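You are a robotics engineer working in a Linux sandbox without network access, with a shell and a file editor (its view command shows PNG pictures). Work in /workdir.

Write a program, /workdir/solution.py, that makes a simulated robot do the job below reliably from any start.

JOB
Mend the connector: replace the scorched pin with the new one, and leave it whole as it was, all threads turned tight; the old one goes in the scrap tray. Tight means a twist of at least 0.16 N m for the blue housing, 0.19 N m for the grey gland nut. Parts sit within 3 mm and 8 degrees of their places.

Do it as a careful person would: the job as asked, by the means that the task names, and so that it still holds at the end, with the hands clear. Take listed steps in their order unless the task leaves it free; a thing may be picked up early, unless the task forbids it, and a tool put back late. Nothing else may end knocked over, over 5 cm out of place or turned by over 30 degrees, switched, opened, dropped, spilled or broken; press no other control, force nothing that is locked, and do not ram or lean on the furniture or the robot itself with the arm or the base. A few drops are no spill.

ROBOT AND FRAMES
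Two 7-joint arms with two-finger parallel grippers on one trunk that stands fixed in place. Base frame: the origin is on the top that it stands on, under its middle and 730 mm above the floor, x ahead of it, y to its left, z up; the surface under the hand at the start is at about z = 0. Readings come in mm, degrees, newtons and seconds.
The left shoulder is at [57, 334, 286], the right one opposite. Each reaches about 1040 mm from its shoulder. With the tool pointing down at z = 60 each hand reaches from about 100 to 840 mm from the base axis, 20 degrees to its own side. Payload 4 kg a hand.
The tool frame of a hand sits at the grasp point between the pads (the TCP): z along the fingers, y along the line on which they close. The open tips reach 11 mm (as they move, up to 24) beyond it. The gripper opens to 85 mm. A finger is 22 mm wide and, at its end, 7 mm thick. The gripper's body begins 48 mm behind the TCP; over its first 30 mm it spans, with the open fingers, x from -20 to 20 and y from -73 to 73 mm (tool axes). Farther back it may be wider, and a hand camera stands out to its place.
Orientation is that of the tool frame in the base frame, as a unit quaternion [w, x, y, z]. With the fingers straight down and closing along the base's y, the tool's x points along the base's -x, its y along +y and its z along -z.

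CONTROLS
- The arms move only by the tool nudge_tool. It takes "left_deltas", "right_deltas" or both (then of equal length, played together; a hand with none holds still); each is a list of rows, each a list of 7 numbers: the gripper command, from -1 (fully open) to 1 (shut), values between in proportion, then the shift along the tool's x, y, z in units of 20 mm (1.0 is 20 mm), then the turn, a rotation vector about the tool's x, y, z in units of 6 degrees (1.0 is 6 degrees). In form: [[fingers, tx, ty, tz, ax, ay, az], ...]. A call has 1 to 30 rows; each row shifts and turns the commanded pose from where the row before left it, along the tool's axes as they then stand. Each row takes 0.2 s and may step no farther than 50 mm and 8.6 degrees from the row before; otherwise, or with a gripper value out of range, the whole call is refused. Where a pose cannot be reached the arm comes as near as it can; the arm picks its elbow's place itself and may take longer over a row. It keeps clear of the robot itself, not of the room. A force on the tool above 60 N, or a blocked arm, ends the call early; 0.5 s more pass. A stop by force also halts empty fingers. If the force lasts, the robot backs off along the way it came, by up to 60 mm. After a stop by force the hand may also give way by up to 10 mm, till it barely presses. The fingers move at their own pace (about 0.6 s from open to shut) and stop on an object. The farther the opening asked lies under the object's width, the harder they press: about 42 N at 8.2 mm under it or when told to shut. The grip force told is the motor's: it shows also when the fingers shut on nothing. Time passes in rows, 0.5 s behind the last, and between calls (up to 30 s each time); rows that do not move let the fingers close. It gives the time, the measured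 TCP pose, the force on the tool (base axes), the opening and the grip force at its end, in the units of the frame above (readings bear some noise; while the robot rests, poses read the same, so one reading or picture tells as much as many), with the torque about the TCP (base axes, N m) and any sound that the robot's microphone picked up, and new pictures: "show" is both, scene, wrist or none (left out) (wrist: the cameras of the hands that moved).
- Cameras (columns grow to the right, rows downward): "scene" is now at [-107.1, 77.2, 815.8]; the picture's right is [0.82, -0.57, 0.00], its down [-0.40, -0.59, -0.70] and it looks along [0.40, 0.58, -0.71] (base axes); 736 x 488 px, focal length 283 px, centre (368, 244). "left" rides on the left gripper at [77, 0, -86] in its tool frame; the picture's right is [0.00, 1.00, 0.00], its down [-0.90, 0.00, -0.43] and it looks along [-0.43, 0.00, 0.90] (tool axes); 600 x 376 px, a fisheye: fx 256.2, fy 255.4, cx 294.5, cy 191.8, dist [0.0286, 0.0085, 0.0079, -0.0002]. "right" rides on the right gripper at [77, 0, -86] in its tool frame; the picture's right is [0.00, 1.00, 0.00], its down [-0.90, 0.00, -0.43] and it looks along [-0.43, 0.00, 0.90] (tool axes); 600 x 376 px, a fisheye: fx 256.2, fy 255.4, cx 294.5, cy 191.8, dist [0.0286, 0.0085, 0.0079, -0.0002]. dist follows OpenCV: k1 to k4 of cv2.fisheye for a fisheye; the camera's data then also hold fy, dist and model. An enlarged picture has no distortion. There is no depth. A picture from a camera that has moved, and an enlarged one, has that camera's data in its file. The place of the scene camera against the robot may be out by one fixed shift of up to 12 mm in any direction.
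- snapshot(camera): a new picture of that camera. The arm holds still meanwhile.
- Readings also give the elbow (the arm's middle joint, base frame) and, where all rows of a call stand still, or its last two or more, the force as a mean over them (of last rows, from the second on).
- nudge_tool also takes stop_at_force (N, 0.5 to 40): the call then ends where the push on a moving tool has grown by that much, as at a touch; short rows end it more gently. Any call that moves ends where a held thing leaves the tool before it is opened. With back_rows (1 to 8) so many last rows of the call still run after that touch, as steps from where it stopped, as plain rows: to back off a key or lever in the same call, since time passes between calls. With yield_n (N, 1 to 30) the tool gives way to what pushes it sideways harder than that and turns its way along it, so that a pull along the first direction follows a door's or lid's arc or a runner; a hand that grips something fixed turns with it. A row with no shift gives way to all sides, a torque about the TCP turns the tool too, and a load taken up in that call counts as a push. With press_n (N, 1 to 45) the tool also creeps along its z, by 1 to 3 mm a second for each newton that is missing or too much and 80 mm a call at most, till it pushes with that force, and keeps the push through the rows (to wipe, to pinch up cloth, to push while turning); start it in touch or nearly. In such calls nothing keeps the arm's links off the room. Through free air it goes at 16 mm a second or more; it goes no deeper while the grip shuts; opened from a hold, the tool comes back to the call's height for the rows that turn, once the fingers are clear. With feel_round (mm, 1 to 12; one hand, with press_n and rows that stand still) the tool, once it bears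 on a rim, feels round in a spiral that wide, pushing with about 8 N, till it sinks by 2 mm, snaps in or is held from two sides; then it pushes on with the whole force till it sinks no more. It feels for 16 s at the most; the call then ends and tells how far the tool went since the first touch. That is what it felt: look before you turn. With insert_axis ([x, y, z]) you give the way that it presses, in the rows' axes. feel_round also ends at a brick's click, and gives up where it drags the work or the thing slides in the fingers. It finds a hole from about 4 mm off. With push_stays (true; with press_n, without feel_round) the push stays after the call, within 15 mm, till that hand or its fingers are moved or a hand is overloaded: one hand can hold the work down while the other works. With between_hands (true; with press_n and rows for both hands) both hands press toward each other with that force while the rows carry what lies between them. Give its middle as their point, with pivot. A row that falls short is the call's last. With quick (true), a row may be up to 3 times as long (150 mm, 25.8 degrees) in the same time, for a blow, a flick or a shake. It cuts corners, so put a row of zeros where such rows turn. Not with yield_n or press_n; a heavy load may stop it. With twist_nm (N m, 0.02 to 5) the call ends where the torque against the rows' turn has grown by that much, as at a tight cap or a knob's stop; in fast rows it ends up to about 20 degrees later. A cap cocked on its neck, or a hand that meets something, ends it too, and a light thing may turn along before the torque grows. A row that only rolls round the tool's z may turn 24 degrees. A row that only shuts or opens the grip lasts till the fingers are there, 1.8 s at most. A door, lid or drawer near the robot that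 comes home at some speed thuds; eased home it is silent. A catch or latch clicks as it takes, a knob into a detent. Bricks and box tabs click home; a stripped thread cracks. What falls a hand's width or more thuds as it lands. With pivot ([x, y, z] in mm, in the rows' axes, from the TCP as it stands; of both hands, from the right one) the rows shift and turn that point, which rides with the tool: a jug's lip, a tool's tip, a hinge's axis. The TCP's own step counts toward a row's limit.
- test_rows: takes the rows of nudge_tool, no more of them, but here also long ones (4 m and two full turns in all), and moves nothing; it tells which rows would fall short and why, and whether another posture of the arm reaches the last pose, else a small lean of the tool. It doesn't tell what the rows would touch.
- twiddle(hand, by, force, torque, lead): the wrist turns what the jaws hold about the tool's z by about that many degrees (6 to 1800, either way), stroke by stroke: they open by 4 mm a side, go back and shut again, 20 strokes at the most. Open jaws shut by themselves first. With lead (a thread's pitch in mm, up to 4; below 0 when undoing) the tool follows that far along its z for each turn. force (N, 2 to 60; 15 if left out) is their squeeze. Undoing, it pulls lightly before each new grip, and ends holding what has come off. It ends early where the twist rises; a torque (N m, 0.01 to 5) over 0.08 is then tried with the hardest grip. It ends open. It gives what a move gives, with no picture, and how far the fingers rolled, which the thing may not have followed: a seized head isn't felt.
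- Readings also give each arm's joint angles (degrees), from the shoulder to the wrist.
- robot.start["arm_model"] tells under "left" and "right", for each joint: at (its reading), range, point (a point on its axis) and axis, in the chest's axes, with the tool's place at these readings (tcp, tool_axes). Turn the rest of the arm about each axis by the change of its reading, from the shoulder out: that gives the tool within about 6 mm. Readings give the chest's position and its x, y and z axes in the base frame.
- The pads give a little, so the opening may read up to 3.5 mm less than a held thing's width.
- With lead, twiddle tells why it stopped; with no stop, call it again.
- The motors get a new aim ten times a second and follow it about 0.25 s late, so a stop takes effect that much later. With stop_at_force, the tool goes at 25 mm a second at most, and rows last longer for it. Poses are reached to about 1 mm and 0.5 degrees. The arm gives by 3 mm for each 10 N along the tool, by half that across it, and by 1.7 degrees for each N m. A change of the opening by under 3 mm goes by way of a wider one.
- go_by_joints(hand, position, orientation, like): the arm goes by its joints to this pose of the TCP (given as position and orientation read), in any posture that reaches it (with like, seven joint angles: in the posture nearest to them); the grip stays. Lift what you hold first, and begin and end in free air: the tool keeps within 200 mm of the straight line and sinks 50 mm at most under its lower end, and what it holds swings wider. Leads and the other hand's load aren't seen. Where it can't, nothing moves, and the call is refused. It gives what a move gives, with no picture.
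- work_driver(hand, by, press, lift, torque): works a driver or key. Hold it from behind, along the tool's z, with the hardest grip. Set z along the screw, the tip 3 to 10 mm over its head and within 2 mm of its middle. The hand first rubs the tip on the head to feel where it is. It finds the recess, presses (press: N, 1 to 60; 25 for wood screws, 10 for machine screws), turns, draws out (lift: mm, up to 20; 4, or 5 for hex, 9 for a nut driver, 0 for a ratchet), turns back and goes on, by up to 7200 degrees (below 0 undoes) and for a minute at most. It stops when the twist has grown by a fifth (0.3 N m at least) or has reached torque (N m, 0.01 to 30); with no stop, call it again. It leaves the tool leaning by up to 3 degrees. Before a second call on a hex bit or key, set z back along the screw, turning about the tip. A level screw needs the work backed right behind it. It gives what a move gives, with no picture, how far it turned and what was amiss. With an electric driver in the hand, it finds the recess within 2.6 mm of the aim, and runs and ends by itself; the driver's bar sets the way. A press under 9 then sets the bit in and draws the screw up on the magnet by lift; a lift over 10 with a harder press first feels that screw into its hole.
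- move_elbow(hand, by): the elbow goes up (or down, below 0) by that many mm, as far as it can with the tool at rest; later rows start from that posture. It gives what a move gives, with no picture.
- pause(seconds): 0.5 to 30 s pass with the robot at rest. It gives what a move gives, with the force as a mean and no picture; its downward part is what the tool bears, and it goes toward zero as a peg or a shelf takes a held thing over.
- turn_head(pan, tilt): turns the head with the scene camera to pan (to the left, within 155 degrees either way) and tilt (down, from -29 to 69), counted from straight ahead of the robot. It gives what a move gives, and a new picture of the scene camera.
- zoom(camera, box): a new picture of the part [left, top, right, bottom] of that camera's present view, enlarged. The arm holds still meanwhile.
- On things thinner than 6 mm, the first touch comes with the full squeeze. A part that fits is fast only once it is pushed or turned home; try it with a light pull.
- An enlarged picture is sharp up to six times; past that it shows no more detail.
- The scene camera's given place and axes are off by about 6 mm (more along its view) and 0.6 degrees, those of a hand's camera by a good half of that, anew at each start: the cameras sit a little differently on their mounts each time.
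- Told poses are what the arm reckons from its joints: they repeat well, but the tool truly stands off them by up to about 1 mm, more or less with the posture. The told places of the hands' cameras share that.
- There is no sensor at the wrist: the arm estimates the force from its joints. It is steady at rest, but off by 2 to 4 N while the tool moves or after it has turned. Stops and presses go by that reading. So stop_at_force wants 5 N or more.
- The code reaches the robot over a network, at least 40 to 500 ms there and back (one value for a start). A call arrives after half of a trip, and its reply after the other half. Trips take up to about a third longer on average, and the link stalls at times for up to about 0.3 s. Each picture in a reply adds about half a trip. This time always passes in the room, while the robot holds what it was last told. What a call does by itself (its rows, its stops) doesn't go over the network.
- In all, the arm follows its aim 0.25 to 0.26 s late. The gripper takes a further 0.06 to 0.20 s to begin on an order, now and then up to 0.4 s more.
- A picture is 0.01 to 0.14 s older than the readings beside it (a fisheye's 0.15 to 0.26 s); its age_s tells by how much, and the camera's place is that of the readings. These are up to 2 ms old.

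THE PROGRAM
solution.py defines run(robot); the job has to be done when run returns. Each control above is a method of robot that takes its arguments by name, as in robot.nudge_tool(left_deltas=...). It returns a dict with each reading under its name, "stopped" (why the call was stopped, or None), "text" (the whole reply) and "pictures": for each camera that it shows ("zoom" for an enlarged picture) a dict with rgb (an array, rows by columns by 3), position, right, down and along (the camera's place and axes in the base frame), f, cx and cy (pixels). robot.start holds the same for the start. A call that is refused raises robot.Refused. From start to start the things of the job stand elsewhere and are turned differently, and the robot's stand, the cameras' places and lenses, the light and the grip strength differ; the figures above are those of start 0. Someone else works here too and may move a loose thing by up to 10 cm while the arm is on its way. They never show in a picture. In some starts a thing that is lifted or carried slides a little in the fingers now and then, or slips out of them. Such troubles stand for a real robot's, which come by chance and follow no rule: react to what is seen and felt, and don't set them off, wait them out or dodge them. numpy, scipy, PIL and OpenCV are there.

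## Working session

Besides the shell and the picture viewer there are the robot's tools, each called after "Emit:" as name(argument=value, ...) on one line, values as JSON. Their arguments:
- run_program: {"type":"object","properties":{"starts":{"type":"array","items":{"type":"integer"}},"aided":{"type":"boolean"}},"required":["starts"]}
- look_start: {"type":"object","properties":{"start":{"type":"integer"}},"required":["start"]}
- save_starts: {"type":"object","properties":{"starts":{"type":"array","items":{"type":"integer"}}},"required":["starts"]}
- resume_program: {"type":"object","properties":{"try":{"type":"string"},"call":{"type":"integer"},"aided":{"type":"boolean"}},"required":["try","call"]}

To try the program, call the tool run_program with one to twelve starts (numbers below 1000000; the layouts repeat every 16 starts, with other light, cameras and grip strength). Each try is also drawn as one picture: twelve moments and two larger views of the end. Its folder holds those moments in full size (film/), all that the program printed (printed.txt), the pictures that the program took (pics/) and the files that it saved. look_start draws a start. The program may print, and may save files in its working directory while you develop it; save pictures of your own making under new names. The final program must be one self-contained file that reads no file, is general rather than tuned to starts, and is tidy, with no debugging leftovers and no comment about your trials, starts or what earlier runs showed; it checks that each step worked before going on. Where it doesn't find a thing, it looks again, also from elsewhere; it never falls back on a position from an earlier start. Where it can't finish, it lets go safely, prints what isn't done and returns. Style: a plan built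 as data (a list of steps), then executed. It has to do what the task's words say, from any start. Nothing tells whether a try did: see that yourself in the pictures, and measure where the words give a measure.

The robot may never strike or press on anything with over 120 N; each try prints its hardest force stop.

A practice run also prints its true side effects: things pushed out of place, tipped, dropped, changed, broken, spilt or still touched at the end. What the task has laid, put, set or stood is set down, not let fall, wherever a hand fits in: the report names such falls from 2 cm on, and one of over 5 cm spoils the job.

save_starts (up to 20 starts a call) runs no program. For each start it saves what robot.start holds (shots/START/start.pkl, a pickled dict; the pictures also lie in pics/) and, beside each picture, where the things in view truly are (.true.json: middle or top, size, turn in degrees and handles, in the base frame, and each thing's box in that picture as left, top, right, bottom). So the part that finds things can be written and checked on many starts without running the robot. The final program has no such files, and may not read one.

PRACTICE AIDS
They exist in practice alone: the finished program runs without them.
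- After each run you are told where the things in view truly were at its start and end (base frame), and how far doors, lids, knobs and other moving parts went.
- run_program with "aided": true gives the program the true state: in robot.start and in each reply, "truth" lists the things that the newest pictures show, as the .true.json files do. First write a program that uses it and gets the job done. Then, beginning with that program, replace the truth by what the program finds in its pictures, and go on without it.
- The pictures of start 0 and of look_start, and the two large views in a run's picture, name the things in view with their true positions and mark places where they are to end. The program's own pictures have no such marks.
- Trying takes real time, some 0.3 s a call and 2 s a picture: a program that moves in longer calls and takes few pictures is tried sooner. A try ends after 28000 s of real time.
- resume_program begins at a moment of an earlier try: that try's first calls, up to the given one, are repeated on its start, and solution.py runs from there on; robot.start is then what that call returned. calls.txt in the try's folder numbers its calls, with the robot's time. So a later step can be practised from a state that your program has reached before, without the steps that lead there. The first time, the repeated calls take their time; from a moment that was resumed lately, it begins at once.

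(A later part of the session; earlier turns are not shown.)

```bash
cd /workdir; for s in 5 6 7 8; do echo == $s; awk '/FAULT/{f=1} f' runs/030_start$s/log.txt | awk '/STEP put back/{exit} {print}' | grep -v "look<sight\|test_rows" | cut -c1-215 | grep -v "fit NEW_PIN x2" | head -$([ $s = 8 ] && echo 22 || ([ $s = 7 ] && echo 16 || echo 62)); done
```

```text
== 5
FAULT slip ('new pin', False) 54 [-2.5, 0.7, 0.0] 0
      T new pin [412.0, 360.0, 5.0] 89.0 86 [-3.0, 13.0]
#142 feel<take<install t=253 p=[353.7, 422.2, 158.1] yaw=-105 pit=-0.0 f=[-0.0, -1.0, -2.0] w=0.0 j=[-15, 12, 3, -56] 
#143 check_grip<take<install t=255 p=[353.7, 422.2, 158.1] yaw=-105 pit=-0.0 f=[-0.0, -1.0, -2.0] w=0.0 j=[-15, 12, 3, -56] 
PRINT put in the new pin: the new pin slipped out of the fingers
#144 feel<recover t=256 p=[354.4, 422.8, 163.7] yaw=-105 pit=-0.0 f=[0.0, -1.0, 0.0] w=0.0 j=[-15, 12, 3, -56] 
#145 feel<rise<overview<search<install t=259 p=[353.7, 421.9, 224.7] yaw=-105 pit=-0.0 f=[-0.0, 1.0, 1.0] w=0.0 j=[-14, 6, 3, -57] 
#146 move<fly_over<overview<search<install t=261 p=[353.6, 422.2, 224.7] yaw=-139 pit=0.2 f=[0.0, 1.0, 0.0] w=0.0 j=[-16, 5, 0, -23] 
#147 fingers<overview<search<install t=262 p=[353.6, 422.2, 224.6] yaw=-139 pit=0.2 f=[1.0, 1.0, 0.0] w=85.1 j=[-16, 5, 0, -24] 
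   SUSPECTS BRASS_PIN 8 [350.0, 419.0, 79.0] L0 w0 | [359.0, 430.0, 43.0] L0 w0 | [348.0, 419.0, 67.0] L0 w0 | [359.0, 430.0, 55.0] L0 w0 0s
   SUSPECTS BRASS_PIN 1 [449.0, 391.0, 39.0] L0 w0 | [493.0, 425.0, 39.0] L0 w0 | [414.0, 536.0, 39.0] L0 w0 | [407.0, 374.0, 39.0] L0 w0 0s
   SUSPECTS BRASS_PIN 16 [355.0, 427.0, 53.0] L20 w45 | [371.0, 440.0, 53.0] L20 w-0 | [369.0, 442.0, 53.0] L20 w90 | [360.0, 429.0, 74.0] L20 w45 | [342.0, 422.0, 53.0] L20 w-90 0s
   SUSPECTS BRASS_PIN 36 [411.0, 367.0, 59.0] L86 w130 | [402.0, 380.0, 59.0] L86 w180 | [411.0, 365.0, 59.0] L86 w-120 | [413.0, 380.0, 59.0] L86 w20 | [389.0, 378.0, 59.0] L86 w-10 2s
   SUSPECTS BRASS_PIN 36 [413.0, 365.0, 15.0] L86 w170 | [416.0, 345.0, 15.0] L86 w130 | [440.0, 367.0, 15.0] L86 w10 | [378.0, 540.0, 15.0] L86 w-50 | [429.0, 363.0, 15.0] L86 w0 9s
#172 move<fly_over<overview<search<install t=283 p=[413.4, 363.1, 224.5] yaw=-59 pit=0.2 f=[-1.0, 2.0, 2.0] w=85.1 j=[0, 11, 6, -114] 
#173 look<search<install zoom 
   LOCATE NEW_PIN q=0.67 mid=[412.7, 362.5, 7.6] lean=86 way=176
#178 fingers<grasp_fallen<take<install t=286 p=[413.4, 363.3, 224.6] yaw=-59 pit=0.2 f=[-1.0, 3.0, 2.0] w=16.3 j=[0, 11, 6, -114] 
#179 move<fly_over<grasp_fallen<take<install t=290 p=[416.0, 362.5, 84.3] yaw=-183 pit=-0.2 f=[1.0, 1.0, 0.0] w=16.3 j=[-20, 28, -19, -8] 
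#180 feel<lower<grasp_fallen<take<install t=293 p=[417.2, 363.0, 44.8] yaw=-183 pit=-0.2 f=[-1.0, -0.0, 1.0] w=16.3 j=[-17, 34, -15, -11] stopped in row 10 (left hand): the force on the tool changed by as much as wa
#181 move<lower<grasp_fallen<take<install t=294 p=[416.9, 362.7, 54.0] yaw=-183 pit=-0.1 f=[-1.0, -2.0, 0.0] w=16.3 j=[-17, 32, -16, -10] 
PRINT put in the new pin: something is in the way of the hand
#182 feel<recover t=296 p=[416.3, 362.3, 83.7] yaw=-184 pit=-0.0 f=[-0.0, 2.0, -0.0] w=16.3 j=[-19, 28, -19, -8] 
#183 feel<rise<overview<search<install t=302 p=[416.9, 362.4, 224.0] yaw=-184 pit=0.1 f=[-0.0, -2.0, 0.0] w=16.3 j=[-25, 14, -24, 1] 
#184 move<fly_over<overview<search<install t=305 p=[411.9, 362.2, 223.5] yaw=-139 pit=0.2 f=[0.0, 0.0, -0.0] w=16.3 j=[-18, 12, -16, -39] 
#185 fingers<overview<search<install t=306 p=[411.8, 362.2, 223.3] yaw=-139 pit=0.1 f=[0.0, 0.0, -0.0] w=85.1 j=[-18, 12, -16, -39] 
   SUSPECTS BRASS_PIN 8  0s
   SUSPECTS BRASS_PIN 1 [510.0, 418.0, 39.0] L0 w0 | [428.0, 362.0, 39.0] L0 w0 | [499.0, 442.0, 39.0] L0 w0 | [452.0, 393.0, 39.0] L0 w0 | [546.0, 371.0, 39.0] L0 w0 0s
   SUSPECTS BRASS_PIN 16 [362.0, 424.0, 53.0] L20 w-0 | [371.0, 422.0, 74.0] L20 w-0 | [351.0, 413.0, 53.0] L20 w-90 | [355.0, 411.0, 74.0] L20 w-45 | [344.0, 440.0, 74.0] L20 w45 0s
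   SUSPECTS BRASS_PIN 36 [413.0, 372.0, 59.0] L86 w180 | [387.0, 369.0, 59.0] L86 w10 | [411.0, 372.0, 59.0] L86 w-20 | [311.0, 396.0, 59.0] L86 w10 | [333.0, 425.0, 59.0] L86 w0 2s
   SUSPECTS BRASS_PIN 36 [415.0, 362.0, 15.0] L86 w180 | [313.0, 222.0, 15.0] L86 w40 | [430.0, 362.0, 15.0] L86 w0 | [446.0, 364.0, 15.0] L86 w-160 | [321.0, 222.0, 15.0] L86 w30 11s
#203 move<fly_over<overview<search<install t=328 p=[412.4, 360.6, 223.9] yaw=-59 pit=0.1 f=[-1.0, 2.0, 1.0] w=85.1 j=[-10, 12, -6, -117] 
#204 look<search<install zoom 
   LOCATE NEW_PIN q=0.97 mid=[413.1, 361.1, 6.5] lean=86 way=179
#209 fingers<grasp_fallen<take<install t=331 p=[412.4, 360.7, 223.9] yaw=-59 pit=0.1 f=[-1.0, 2.0, 1.0] w=16.6 j=[-10, 12, -5, -117] 
#210 move<fly_over<grasp_fallen<take<install t=335 p=[428.4, 360.9, 83.9] yaw=-181 pit=0.2 f=[-1.0, -1.0, 0.0] w=16.6 j=[-25, 31, -27, -18] 
#211 feel<lower<grasp_fallen<take<install t=338 p=[429.3, 361.4, 37.9] yaw=-181 pit=0.3 f=[0.0, 2.0, 7.0] w=16.3 j=[-21, 36, -22, -22] 
#212 feel<lower<grasp_fallen<take<install t=339 p=[431.9, 362.1, 36.1] yaw=-181 pit=0.6 f=[3.0, 4.0, 9.0] w=16.3 j=[-21, 37, -21, -22] 
#213 settle<grasp_fallen<take<install t=340 p=[430.1, 360.6, 36.6] yaw=-181 pit=0.7 f=[4.0, 3.0, 10.0] w=16.6 j=[-20, 37, -21, -22] 
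#214 settle<grasp_fallen<take<install t=341 p=[429.4, 360.6, 36.5] yaw=-181 pit=0.7 f=[4.0, 3.0, 10.0] w=16.6 j=[-20, 36, -21, -22] 
#215 settle<grasp_fallen<take<install t=342 p=[428.6, 361.3, 36.8] yaw=-181 pit=0.6 f=[4.0, 4.0, 11.0] w=16.3 j=[-20, 36, -21, -22] 
#216 feel<grasp_fallen<take<install t=344 p=[424.7, 359.7, 23.9] yaw=-181 pit=0.1 f=[0.0, -1.0, 1.0] w=16.6 j=[-19, 38, -20, -23] stopped in row 7 (left hand): the force on the tool changed by as much as was asked
#217 move<grasp_fallen<take<install t=344 p=[421.2, 359.4, 23.7] yaw=-181 pit=0.1 f=[0.0, -0.0, -0.0] w=16.6 j=[-19, 38, -19, -23] 
#218 fingers<close_on<grasp_fallen<take<install t=346 p=[421.2, 359.3, 23.8] yaw=-181 pit=0.1 f=[1.0, -0.0, 0.0] w=6.1 j=[-19, 38, -19, -23] 
      T new pin [412.0, 359.0, 29.0] 89.0 87 [21.0, 37.0]
#219 feel<take<install t=347 p=[421.7, 359.2, 47.6] yaw=-181 pit=0.1 f=[-1.0, -0.0, 1.0] w=6.1 j=[-21, 35, -22, -21] 
#220 look<check_hold<take<install zoom 
      fit NEW_PIN x1 q=0.92 at=[444.2, 359.2, 27.7] yaw=-178.1 lean=87.3 hand=[21.4, 0.5, 19.6]
PRINT put in the new pin: there is no way to lay the new pin down
      T new pin [412.0, 359.0, 37.0] 89.0 87 [29.0, 45.0]
#227 feel<take<install t=349 p=[421.1, 359.5, 56.1] yaw=-181 pit=0.1 f=[1.0, -0.0, -1.0] w=6.1 j=[-22, 34, -23, -20] 
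#228 look<check_hold<take<install zoom 
      fit NEW_PIN x1 q=0.92 at=[443.4, 359.6, 35.5] yaw=-178.6 lean=87.1 hand=[21.2, 0.6, 20.1]
PRINT put in the new pin: there is no way to lay the new pin down
      T new pin [411.0, 359.0, 45.0] 89.0 86 [36.0, 53.0]
#235 feel<take<install t=351 p=[421.0, 359.0, 63.4] yaw=-181 pit=0.1 f=[-1.0, 0.0, -0.0] w=6.1 j=[-22, 33, -24, -19] 
#236 look<check_hold<take<install zoom 
      fit NEW_PIN x1 q=0.94 at=[442.8, 359.0, 42.8] yaw=-178.4 lean=86.7 hand=[21.0, 0.6, 20.4]
PRINT put in the new pin: there is no way to lay the new pin down
      T new pin [412.0, 359.0, 54.0] 89.0 87 [45.0, 62.0]
#243 feel<take<install t=353 p=[421.3, 359.6, 72.6] yaw=-181 pit=0.1 f=[-0.0, -1.0, -1.0] w=6.1 j=[-23, 32, -25, -18] 
#244 look<check_hold<take<install zoom 
== 6
FAULT slip ('new pin', False) 59 [2.0, -1.4, 0.0] 0
      T new pin [459.0, 334.0, 5.0] -147.0 86 [-5.0, 15.0]
#130 feel<take<install t=274 p=[352.9, 428.2, 163.1] yaw=-105 pit=-0.2 f=[-2.0, -1.0, 1.0] w=0.0 j=[-12, 12, 7, -53] 
#131 check_grip<take<install t=276 p=[352.9, 428.1, 163.1] yaw=-105 pit=-0.2 f=[-1.0, -1.0, 1.0] w=0.0 j=[-12, 12, 7, -53] 
PRINT put in the new pin: the new pin slipped out of the fingers
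#132 feel<recover t=277 p=[352.9, 428.0, 168.8] yaw=-105 pit=-0.2 f=[0.0, 1.0, -1.0] w=0.0 j=[-12, 11, 7, -53] 
#133 feel<rise<overview<search<install t=280 p=[353.2, 428.0, 224.0] yaw=-105 pit=-0.2 f=[-0.0, -1.0, -0.0] w=0.0 j=[-11, 6, 8, -55] 
#134 move<fly_over<overview<search<install t=283 p=[353.3, 428.6, 223.2] yaw=-141 pit=0.1 f=[2.0, -2.0, 0.0] w=0.0 j=[-14, 6, 5, -19] 
#135 fingers<overview<search<install t=284 p=[353.3, 428.6, 223.2] yaw=-141 pit=0.1 f=[1.0, -1.0, -0.0] w=85.3 j=[-13, 6, 5, -19] 
   SUSPECTS BRASS_PIN 8 [348.0, 420.0, 72.0] L0 w0 | [352.0, 422.0, 84.0] L0 w0 | [359.0, 431.0, 42.0] L0 w0 0s
   SUSPECTS BRASS_PIN 1 [424.0, 548.0, 38.0] L0 w0 | [388.0, 528.0, 38.0] L0 w0 | [413.0, 528.0, 38.0] L0 w0 | [448.0, 393.0, 38.0] L0 w0 0s
   SUSPECTS BRASS_PIN 16 [356.0, 427.0, 52.0] L20 w45 | [369.0, 443.0, 52.0] L20 w90 | [371.0, 440.0, 52.0] L20 w-0 | [360.0, 432.0, 73.0] L20 w45 | [338.0, 418.0, 73.0] L20 w-0 0s
   SUSPECTS BRASS_PIN 36 [400.0, 366.0, 58.0] L86 w-10 | [414.0, 366.0, 58.0] L86 w-130 | [307.0, 419.0, 58.0] L86 w-20 | [334.0, 446.0, 58.0] L86 w-30 | [347.0, 379.0, 58.0] L86 w110 2s
   SUSPECTS BRASS_PIN 36 [459.0, 340.0, 14.0] L86 w-50 | [399.0, 553.0, 14.0] L86 w10 | [448.0, 351.0, 14.0] L86 w130 | [399.0, 535.0, 14.0] L86 w-170 | [377.0, 542.0, 14.0] L86 w-50 10s
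#159 move<fly_over<overview<search<install t=316 p=[458.7, 338.5, 223.3] yaw=-61 pit=0.2 f=[-0.0, -4.0, 2.0] w=85.3 j=[7, 17, 11, -114] 
#160 look<search<install zoom 
   LOCATE NEW_PIN q=0.86 mid=[459.8, 335.8, 6.1] lean=86 way=-53
#165 fingers<grasp_fallen<take<install t=320 p=[458.7, 338.5, 223.3] yaw=-61 pit=0.2 f=[-0.0, -5.0, 1.0] w=17.2 j=[7, 17, 11, -114] 
#166 move<fly_over<grasp_fallen<take<install t=326 p=[480.3, 309.0, 86.7] yaw=-233 pit=-24.8 f=[1.0, -2.0, 1.0] w=17.2 j=[0, 46, -22, 16] 
#167 feel<lower<grasp_fallen<take<install t=329 p=[480.6, 311.0, 39.9] yaw=-233 pit=-25.2 f=[-1.0, 2.0, 9.0] w=17.2 j=[1, 50, -20, 14] 
#168 feel<lower<grasp_fallen<take<install t=330 p=[480.6, 313.4, 37.7] yaw=-233 pit=-25.3 f=[-0.0, 5.0, 7.0] w=16.9 j=[1, 51, -20, 14] 
#169 settle<grasp_fallen<take<install t=331 p=[479.8, 306.2, 33.0] yaw=-233 pit=-25.0 f=[0.0, -0.0, -1.0] w=17.2 j=[2, 51, -20, 13] 
#170 settle<grasp_fallen<take<install t=333 p=[479.4, 309.1, 32.9] yaw=-233 pit=-25.0 f=[1.0, -0.0, -1.0] w=17.2 j=[1, 51, -20, 13] 
#171 feel<grasp_fallen<take<install t=335 p=[479.6, 309.1, 26.6] yaw=-233 pit=-24.8 f=[-1.0, 1.0, 0.0] w=17.2 j=[2, 52, -19, 13] stopped in row 7 (left hand): the force on the tool changed by as much as was asked
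#172 move<grasp_fallen<take<install t=336 p=[481.0, 309.5, 26.9] yaw=-233 pit=-25.0 f=[-0.0, 1.0, 0.0] w=17.2 j=[2, 52, -19, 13] 
      T new pin [461.0, 335.0, 5.0] -147.0 86 [-5.0, 15.0]
#173 fingers<close_on<grasp_fallen<take<install t=337 p=[480.8, 309.4, 27.0] yaw=-233 pit=-24.9 f=[0.0, -0.0, -0.0] w=8.8 j=[2, 52, -19, 13] 
      T new pin [460.0, 335.0, 29.0] -147.0 86 [18.0, 39.0]
#174 feel<take<install t=339 p=[480.4, 309.2, 50.4] yaw=-233 pit=-24.9 f=[-0.0, 0.0, 1.0] w=8.8 j=[1, 49, -20, 15] 
#175 look<check_hold<take<install zoom 
      fit NEW_PIN x1 q=0.97 at=[442.2, 360.5, 26.1] yaw=-57.8 lean=85.9 hand=[-47.6, 1.1, 49.5]
      T new pin [460.0, 335.0, 152.0] -148.0 85 [142.0, 163.0]
#177 move<fly_over<put<install t=343 p=[480.3, 309.5, 174.7] yaw=-233 pit=-24.9 f=[1.0, 3.0, 2.0] w=8.8 j=[0, 38, -22, 22] 
      T new pin [474.0, 341.0, 152.0] -175.0 86 [141.0, 163.0]
#178 move<fly_over<put<install t=345 p=[480.1, 309.1, 174.3] yaw=-261 pit=-25.1 f=[-0.0, 1.0, 1.0] w=8.8 j=[0, 34, -27, 37] 
      T new pin [405.0, 562.0, 141.0] 141.0 1 [110.0, 172.0]
#179 move<fly_over<put<install t=350 p=[402.0, 582.1, 174.5] yaw=-261 pit=60.8 f=[-1.0, 0.0, -3.0] w=8.8 j=[-82, 66, -49, 122] 
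#180 look<check_hold<put<install zoom 
      fit NEW_PIN x1 q=0.96 at=[405.2, 562.4, 108.9] yaw=-81.3 lean=0.0 hand=[-47.1, 0.9, 50.1]
      fit BASE x1 q=0.90 at=[399.7, 549.2, 9.3] yaw=75.3 lean=0.0 hand=[-128.1, 8.7, 109.4]
#181 move<put<install t=352 p=[400.7, 581.6, 174.6] yaw=-261 pit=59.9 f=[1.0, 0.0, -2.0] w=8.8 j=[-82, 66, -49, 121] 
      T new pin [404.0, 561.0, 109.0] 141.0 0 [78.0, 140.0]
#182 feel<put<install t=354 p=[401.4, 581.3, 143.1] yaw=-261 pit=60.1 f=[-2.0, -0.0, -0.0] w=8.8 j=[-81, 69, -48, 123] 
#183 settle<put<install t=355 p=[399.9, 581.9, 143.1] yaw=-261 pit=60.1 f=[1.0, -0.0, -0.0] w=8.8 j=[-81, 69, -48, 123] 
#184 settle<put<install t=356 p=[400.9, 581.6, 143.4] yaw=-261 pit=60.1 f=[-0.0, -1.0, -1.0] w=8.8 j=[-81, 69, -48, 123] 
      T new pin [404.0, 561.0, 63.0] 141.0 1 [32.0, 94.0]
#185 feel<put<install t=362 p=[400.7, 581.7, 96.9] yaw=-261 pit=60.4 f=[-2.0, 2.0, 1.0] w=8.8 j=[-81, 73, -46, 125] stopped in row 21 (left hand): the force on the tool changed by as much as was asked
#186 look<check_hold<put<install zoom 
      fit NEW_PIN x1 q=1.00 at=[403.8, 561.8, 31.9] yaw=-81.4 lean=0.0 hand=[-46.6, 0.9, 50.2]
#187 fingers<let_go<put<install t=364 p=[400.7, 581.7, 97.0] yaw=-261 pit=60.0 f=[-2.0, -0.0, 1.0] w=22.4 j=[-81, 73, -46, 126] 
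#188 move<let_go<put<install t=366 p=[397.6, 604.0, 109.9] yaw=-261 pit=60.0 f=[-0.0, 0.0, 0.0] w=22.4 j=[-81, 73, -46, 126] 
#189 look<remeasure<put<install zoom 
      fit BASE x1 q=0.98 at=[400.0, 549.5, 9.3] yaw=75.0 lean=0.0 hand=[-59.5, 7.6, 97.7]
== 7
FAULT slip ('new pin', False) 53 [-2.1, 4.7, 0.0] 0
      T new pin [357.0, 420.0, 71.0] -136.0 0 [40.0, 102.0]
#127 feel<take<install t=239 p=[357.1, 421.2, 158.1] yaw=-105 pit=-0.2 f=[1.0, 0.0, -1.0] w=0.0 j=[1, 13, 22, -49] 
#128 check_grip<take<install t=241 p=[357.1, 421.2, 158.1] yaw=-105 pit=-0.2 f=[1.0, 0.0, -1.0] w=0.0 j=[1, 13, 22, -49] 
PRINT put in the new pin: the new pin slipped out of the fingers
#129 feel<recover t=242 p=[356.7, 421.3, 163.2] yaw=-105 pit=-0.1 f=[0.0, 0.0, 0.0] w=0.0 j=[1, 12, 22, -49] 
#130 feel<rise<overview<search<install t=245 p=[356.6, 421.3, 223.2] yaw=-105 pit=-0.1 f=[-1.0, -1.0, -1.0] w=0.0 j=[3, 6, 23, -54] 
#131 move<fly_over<overview<search<install t=247 p=[356.6, 421.2, 223.0] yaw=-129 pit=0.3 f=[-2.0, -2.0, 0.0] w=0.0 j=[1, 6, 20, -30] 
#132 fingers<overview<search<install t=249 p=[356.6, 421.1, 223.0] yaw=-129 pit=0.3 f=[-2.0, -1.0, 0.0] w=84.8 j=[1, 6, 20, -30] 
   SUSPECTS BRASS_PIN 8 [356.0, 418.0, 66.0] L0 w0 | [356.0, 418.0, 42.0] L0 w0 | [358.0, 421.0, 54.0] L0 w0 | [358.0, 423.0, 78.0] L0 w0 | [349.0, 423.0, 84.0] L0 w0 0s
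#135 move<fly_over<overview<search<install t=253 p=[355.3, 419.9, 223.2] yaw=-50 pit=0.3 f=[-0.0, -1.0, 1.0] w=84.8 j=[7, 5, 26, -109] 
#136 look<search<install zoom 
   LOCATE NEW_PIN q=0.90 mid=[355.9, 420.1, 72.3] lean=0 way=-39
#137 move<fly_over<hover<grasp<take t=256 p=[355.3, 420.0, 139.4] yaw=-105 pit=0.2 f=[-2.0, -2.0, 1.0] w=84.8 j=[-2, 15, 17, -50] 
#138 fingers<hover<grasp<take<install t=258 p=[355.4, 420.0, 139.5] yaw=-105 pit=0.2 f=[-2.0, -2.0, 1.0] w=21.4 j=[-2, 15, 17, -50] 
#139 look<remeasure<hover<grasp<take<install zoom 
== 8
FAULT slip ('new pin', False) 61 [1.4, -8.7, 0.0] 0
      T new pin [376.0, 462.0, 15.0] 96.0 86 [6.0, 24.0]
#127 feel<take<install t=237 p=[345.3, 426.9, 167.3] yaw=-105 pit=0.0 f=[-1.0, -1.0, -0.0] w=0.0 j=[-2, 10, 19, -50] 
#128 check_grip<take<install t=239 p=[345.3, 426.9, 167.3] yaw=-105 pit=0.0 f=[-0.0, -0.0, -0.0] w=0.0 j=[-2, 10, 19, -50] 
PRINT put in the new pin: the new pin slipped out of the fingers
#129 feel<recover t=240 p=[345.2, 426.8, 172.4] yaw=-105 pit=0.0 f=[-0.0, -0.0, -1.0] w=0.0 j=[-2, 10, 19, -50] 
#130 feel<rise<overview<search<install t=243 p=[345.3, 427.3, 224.5] yaw=-105 pit=0.0 f=[-0.0, 1.0, 1.0] w=0.0 j=[-1, 4, 19, -53] 
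#131 move<fly_over<overview<search<install t=245 p=[345.4, 426.9, 224.0] yaw=-134 pit=-0.1 f=[-1.0, 1.0, -0.0] w=0.0 j=[-3, 5, 17, -24] 
#132 fingers<overview<search<install t=246 p=[345.4, 426.9, 224.0] yaw=-134 pit=-0.1 f=[-0.0, 1.0, -0.0] w=85.2 j=[-3, 5, 17, -24] 
   SUSPECTS BRASS_PIN 8 [358.0, 428.0, 44.0] L0 w0 | [347.0, 419.0, 80.0] L0 w0 0s
   SUSPECTS BRASS_PIN 1 [387.0, 460.0, 39.0] L0 w0 | [387.0, 520.0, 39.0] L0 w0 | [363.0, 464.0, 39.0] L0 w0 0s
   SUSPECTS BRASS_PIN 16 [353.0, 425.0, 53.0] L20 w45 | [337.0, 412.0, 74.0] L20 w45 | [364.0, 427.0, 74.0] L20 w90 | [337.0, 423.0, 53.0] L20 w-90 0s
   SUSPECTS BRASS_PIN 36 [378.0, 465.0, 60.0] L86 w-10 | [362.0, 467.0, 60.0] L86 w170 | [373.0, 465.0, 60.0] L86 w170 | [364.0, 465.0, 60.0] L86 w10 | [413.0, 363.0, 60.0] L86 w130 2s
   SUSPECTS BRASS_PIN 36 [376.0, 462.0, 15.0] L86 w-10 | [394.0, 560.0, 15.0] L86 w150 | [376.0, 540.0, 15.0] L86 w-60 | [425.0, 331.0, 15.0] L86 w-50 | [400.0, 555.0, 15.0] L86 w-30 9s
#149 move<fly_over<overview<search<install t=265 p=[376.5, 462.1, 224.2] yaw=-54 pit=-0.2 f=[1.0, 1.0, -1.0] w=85.2 j=[0, 10, 27, -96] 
#150 look<search<install zoom 
   LOCATE NEW_PIN q=0.88 mid=[376.0, 461.5, 16.1] lean=86 way=-9
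PRINT put in the new pin: the new pin lies where the hand cannot get at it
#151 feel<recover t=267 p=[376.4, 462.0, 228.8] yaw=-54 pit=-0.3 f=[1.0, 2.0, 0.0] w=85.2 j=[0, 10, 27, -96] 
#152 move<fly_over<overview<search<install t=270 p=[375.5, 461.1, 228.8] yaw=-134 pit=-0.0 f=[-4.0, 1.0, 2.0] w=85.2 j=[-8, 9, 16, -20] 
   SUSPECTS BRASS_PIN 16 [408.0, 564.0, 69.0] L0 w0 | [403.0, 562.0, 81.0] L0 w0 | [403.0, 555.0, 63.0] L0 w0 | [403.0, 560.0, 93.0] L0 w0 | [347.0, 419.0, 62.0] L0 w0 0s
   SUSPECTS BRASS_PIN 1 [407.0, 470.0, 39.0] L0 w0 | [509.0, 557.0, 39.0] L0 w0 | [458.0, 401.0, 39.0] L0 w0 0s
```

```bash
cd /workdir && ls && cat build.sh && wc -l src/*.py && cat src/a_geometry.py src/b_shapes.py
```

```text
build.sh
dev
pics
runs
shots
solution.py
src
src_v1
src_v2
start0
tmp
#!/bin/bash
cd /workdir; cat src/*.py "$@" > solution.py; python3 -m pyflakes solution.py 2>/dev/null | head; python3 -c "import solution"; rm -f log.txt; wc -l solution.py
   92 src/a_geometry.py
  100 src/b_shapes.py
  312 src/c_vision.py
  147 src/d_hand.py
  825 src/e_job.py
 1476 total
"""Mends the connector: takes it apart, swaps the scorched pin for the new one and puts it together.

One hand does the work. Parts are found by fitting their outlines to the pictures of that hand's
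camera. Lengths are in mm, angles in degrees, forces in newtons.
"""
from collections import namedtuple
from dataclasses import dataclass, field

import cv2
import numpy as np
from scipy.spatial.transform import Rotation

# ---------------------------------------------------------------- geometry

UP = np.array([0., 0., 1.])


def turn(vector):
    """The rotation matrix of a rotation vector in degrees."""
    return Rotation.from_rotvec(vector, degrees=True).as_matrix()


def turn_vector(matrix):
    return Rotation.from_matrix(matrix).as_rotvec(degrees=True)


def unit(vectors):
    return vectors / np.maximum(np.linalg.norm(vectors, axis=-1, keepdims=True), 1e-9)


def heading(angle):
    return np.array([np.cos(np.radians(angle)), np.sin(np.radians(angle)), 0.])


def bearing(vector):
    return float(np.degrees(np.arctan2(vector[1], vector[0])))


def nearest_angle(angle, near, period=360.):
    return near + (angle - near + period / 2) % period - period / 2


def apart(a, b):
    """The level distance between two points."""
    return float(np.hypot(a[0] - b[0], a[1] - b[1]))


def at_height(point, z):
    return np.array([point[0], point[1], z], float)


@dataclass
class Pose:
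    at: np.ndarray
    axes: np.ndarray = field(default_factory=lambda: np.eye(3))

    def outer(self, points):
        return np.asarray(points, float) @ self.axes.T + self.at

    def inner(self, points):
        return (np.asarray(points, float) - self.at) @ self.axes

    def __matmul__(self, other):
        return Pose(self.outer(other.at), self.axes @ other.axes)

    def inverse(self):
        return Pose(-self.at @ self.axes, self.axes.T)

    def shifted(self, by):
        return Pose(self.at + by, self.axes)

    @property
    def axis(self):
        return self.axes[:, 2]

    @property
    def lean(self):
        return float(np.degrees(np.arccos(np.clip(self.axes[2, 2], -1, 1))))

    @property
    def yaw(self):
        return bearing(self.axes[:, 0])


def upright(at, yaw=0.):
    return Pose(np.array(at, float), turn(UP * yaw))


def tool_axes(yaw, pitch=0.):
    """Fingers down, the camera opposite to the heading yaw; pitch leans the wrist toward yaw."""
    return turn(UP * yaw) @ np.diag([-1., 1., -1.]) @ turn([0, pitch, 0])

# ---------------------------------------------------------------- the parts

Wall = namedtuple('Wall', 'r0 z0 r1 z1 cue x y', defaults=(0., 0.))
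Ring = namedtuple('Ring', 'r z cue x y', defaults=(0., 0.))


@dataclass
class Shape:
    """Turned parts, z up from the foot. A cue names the colour step that is seen at an edge."""
    walls: list
    rings: list

    def __add__(self, other):
        return Shape(self.walls + other.walls, self.rings + other.rings)

    def moved(self, by):
        x, y, z = by
        return Shape([w._replace(x=w.x + x, y=w.y + y, z0=w.z0 + z, z1=w.z1 + z) for w in self.walls],
                     [r._replace(x=r.x + x, y=r.y + y, z=r.z + z) for r in self.rings])

    def middle(self, pose):
        return pose.outer(UP * self.height / 2)

    @property
    def height(self):
        return max(wall.z1 for wall in self.walls)

    @property
    def radius(self):
        return max(wall.r0 + np.hypot(wall.x, wall.y) for wall in self.walls)

    def skin(self):
        """Points all over the walls."""
        circle = np.array([heading(angle) for angle in range(0, 360, 15)])
        return np.vstack([circle * np.interp(z, [w.z0, w.z1], [w.r0, w.r1]) + [w.x, w.y, z]
                          for w in self.walls for z in np.linspace(w.z0, w.z1, 2 + int((w.z1 - w.z0) / 8))])

    def contains(self, points):
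        inside, z = np.zeros(points.shape[:-1], bool), points[..., 2]
        for w in self.walls:
            r = np.hypot(points[..., 0] - w.x, points[..., 1] - w.y)
            inside |= (z >= w.z0) & (z <= w.z1) & (r < np.interp(z, [w.z0, w.z1], [w.r0, w.r1]) - .15)
        return inside

    def outline(self, eye, spacing):
        """Points on the edges as seen from eye, with their tangents, outward normals and cues."""
        pieces = []
        for ring in self.rings:
            angles = np.linspace(0, 2 * np.pi, max(12, int(2 * np.pi * ring.r / spacing)), endpoint=False)
            out = np.stack([np.cos(angles), np.sin(angles), 0 * angles], -1)
            pieces.append((out * ring.r + [ring.x, ring.y, ring.z], np.cross(UP, out), out, ring.cue))
        for w in self.walls:
            sight, slope = eye - [w.x, w.y, w.z0], (w.r1 - w.r0) / (w.z1 - w.z0)
            grazing = (w.r0 + slope * sight[2]) / max(np.hypot(sight[0], sight[1]), 1e-6)
            if w.cue is None or abs(grazing) > .95:
                continue
            count = max(2, int((w.z1 - w.z0) * np.hypot(*unit(sight)[:2]) / spacing))
            rise = (np.arange(count)[:, None] + .5) / count * (w.z1 - w.z0)
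            for side in (-1, 1):
                out = heading(bearing(sight) + side * np.degrees(np.arccos(grazing)))
                points = out * (w.r0 + slope * rise) + UP * rise + [w.x, w.y, w.z0]
                pieces.append((points, 0 * points + unit(UP + slope * out), 0 * points + out, w.cue))
        points, tangents, normals = (np.vstack([piece[i] for piece in pieces]) for i in range(3))
        return points, tangents, normals, np.concatenate([[piece[3]] * len(piece[0]) for piece in pieces])


def pin_shape(metal, sleeve, top):
    return Shape(
        [Wall(3, 2, 3, 42, metal), Wall(5.8, 42, 5.8, 46, metal), Wall(4.55, 46, 4.55, 60, sleeve),
         Wall(4.55, 60, 3, 62, None)],
        [Ring(3, 2, metal), Ring(5.8, 42, metal), Ring(5.8, 46, 'any'), Ring(4.55, 60, 'any'), Ring(2.2, 62, top)])


PIN_PLACES = [13 * heading(angle) for angle in (0, 120, 240)]
ANY_PIN = pin_shape('any', 'any', 'any')
NEW_PIN = pin_shape('any', 'dark', 'dark')
BRASS_PIN = pin_shape('brass', 'dark', 'dark')
OLD_PIN = pin_shape('dark', 'dark', 'any')
HOUSING = Shape(
    [Wall(27.25, 0, 27.25, 54, 'blue'), Wall(27.25, 54, 15, 68, 'blue'),
     Wall(17.3, 68, 17.3, 80.5, None), Wall(17.3, 80.5, 13, 87, None)],
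    [Ring(27.25, 0, 'blue'), Ring(27.25, 54, 'blue'), Ring(13, 87, 'any'), Ring(6.9, 87, 'dark')])
LINER = Shape(
    [Wall(20.9, 0, 20.9, 30, 'any'), Wall(20.9, 30, 20.9, 33, 'dark'), Wall(9.8, 33, 9.8, 45, None)],
    [Ring(20.9, 0, 'any'), Ring(20.9, 30, 'dark'), Ring(20.9, 33, 'dark')])
KEEPER = Shape(
    [Wall(20.45, 0, 20.45, 5, 'red'), Wall(5, 5, 5, 26, None), Wall(5, 26, 4, 27, None)],
    [Ring(20.45, 0, 'red'), Ring(20.45, 5, 'red'), Ring(4, 27, 'any')]
    + [Ring(5.05, 5, 'any', x, y) for x, y, _ in PIN_PLACES])
# The holder with the shroud and its white insert; heights count from the board's top.
SHROUD = Shape(
    [Wall(32, 10, 32, 36, None), Wall(25, 36, 25, 49, None), Wall(27.9, 49, 27.9, 56, 'blue'),
     Wall(23, 56, 23, 64, None)],
    [Ring(27.9, 56, 'blue'), Ring(23, 56, 'not blue'), Ring(23, 64, 'not blue')])
EMPTY_HOLE = Shape([], [Ring(3.4, 64, 'dark')]).moved(PIN_PLACES[0])
PLATE = Shape([Wall(72, 0, 72, 10, None)], [])
BLOCK = Shape([Wall(15, 0, 15, 30, None)], [])
TRAY = Shape([Wall(45, 0, 45, 22, None, x) for x in (-20, 20)], [])
TRAY_SIZE, TRAY_FLOOR = np.array([110., 80.]), 4.
```

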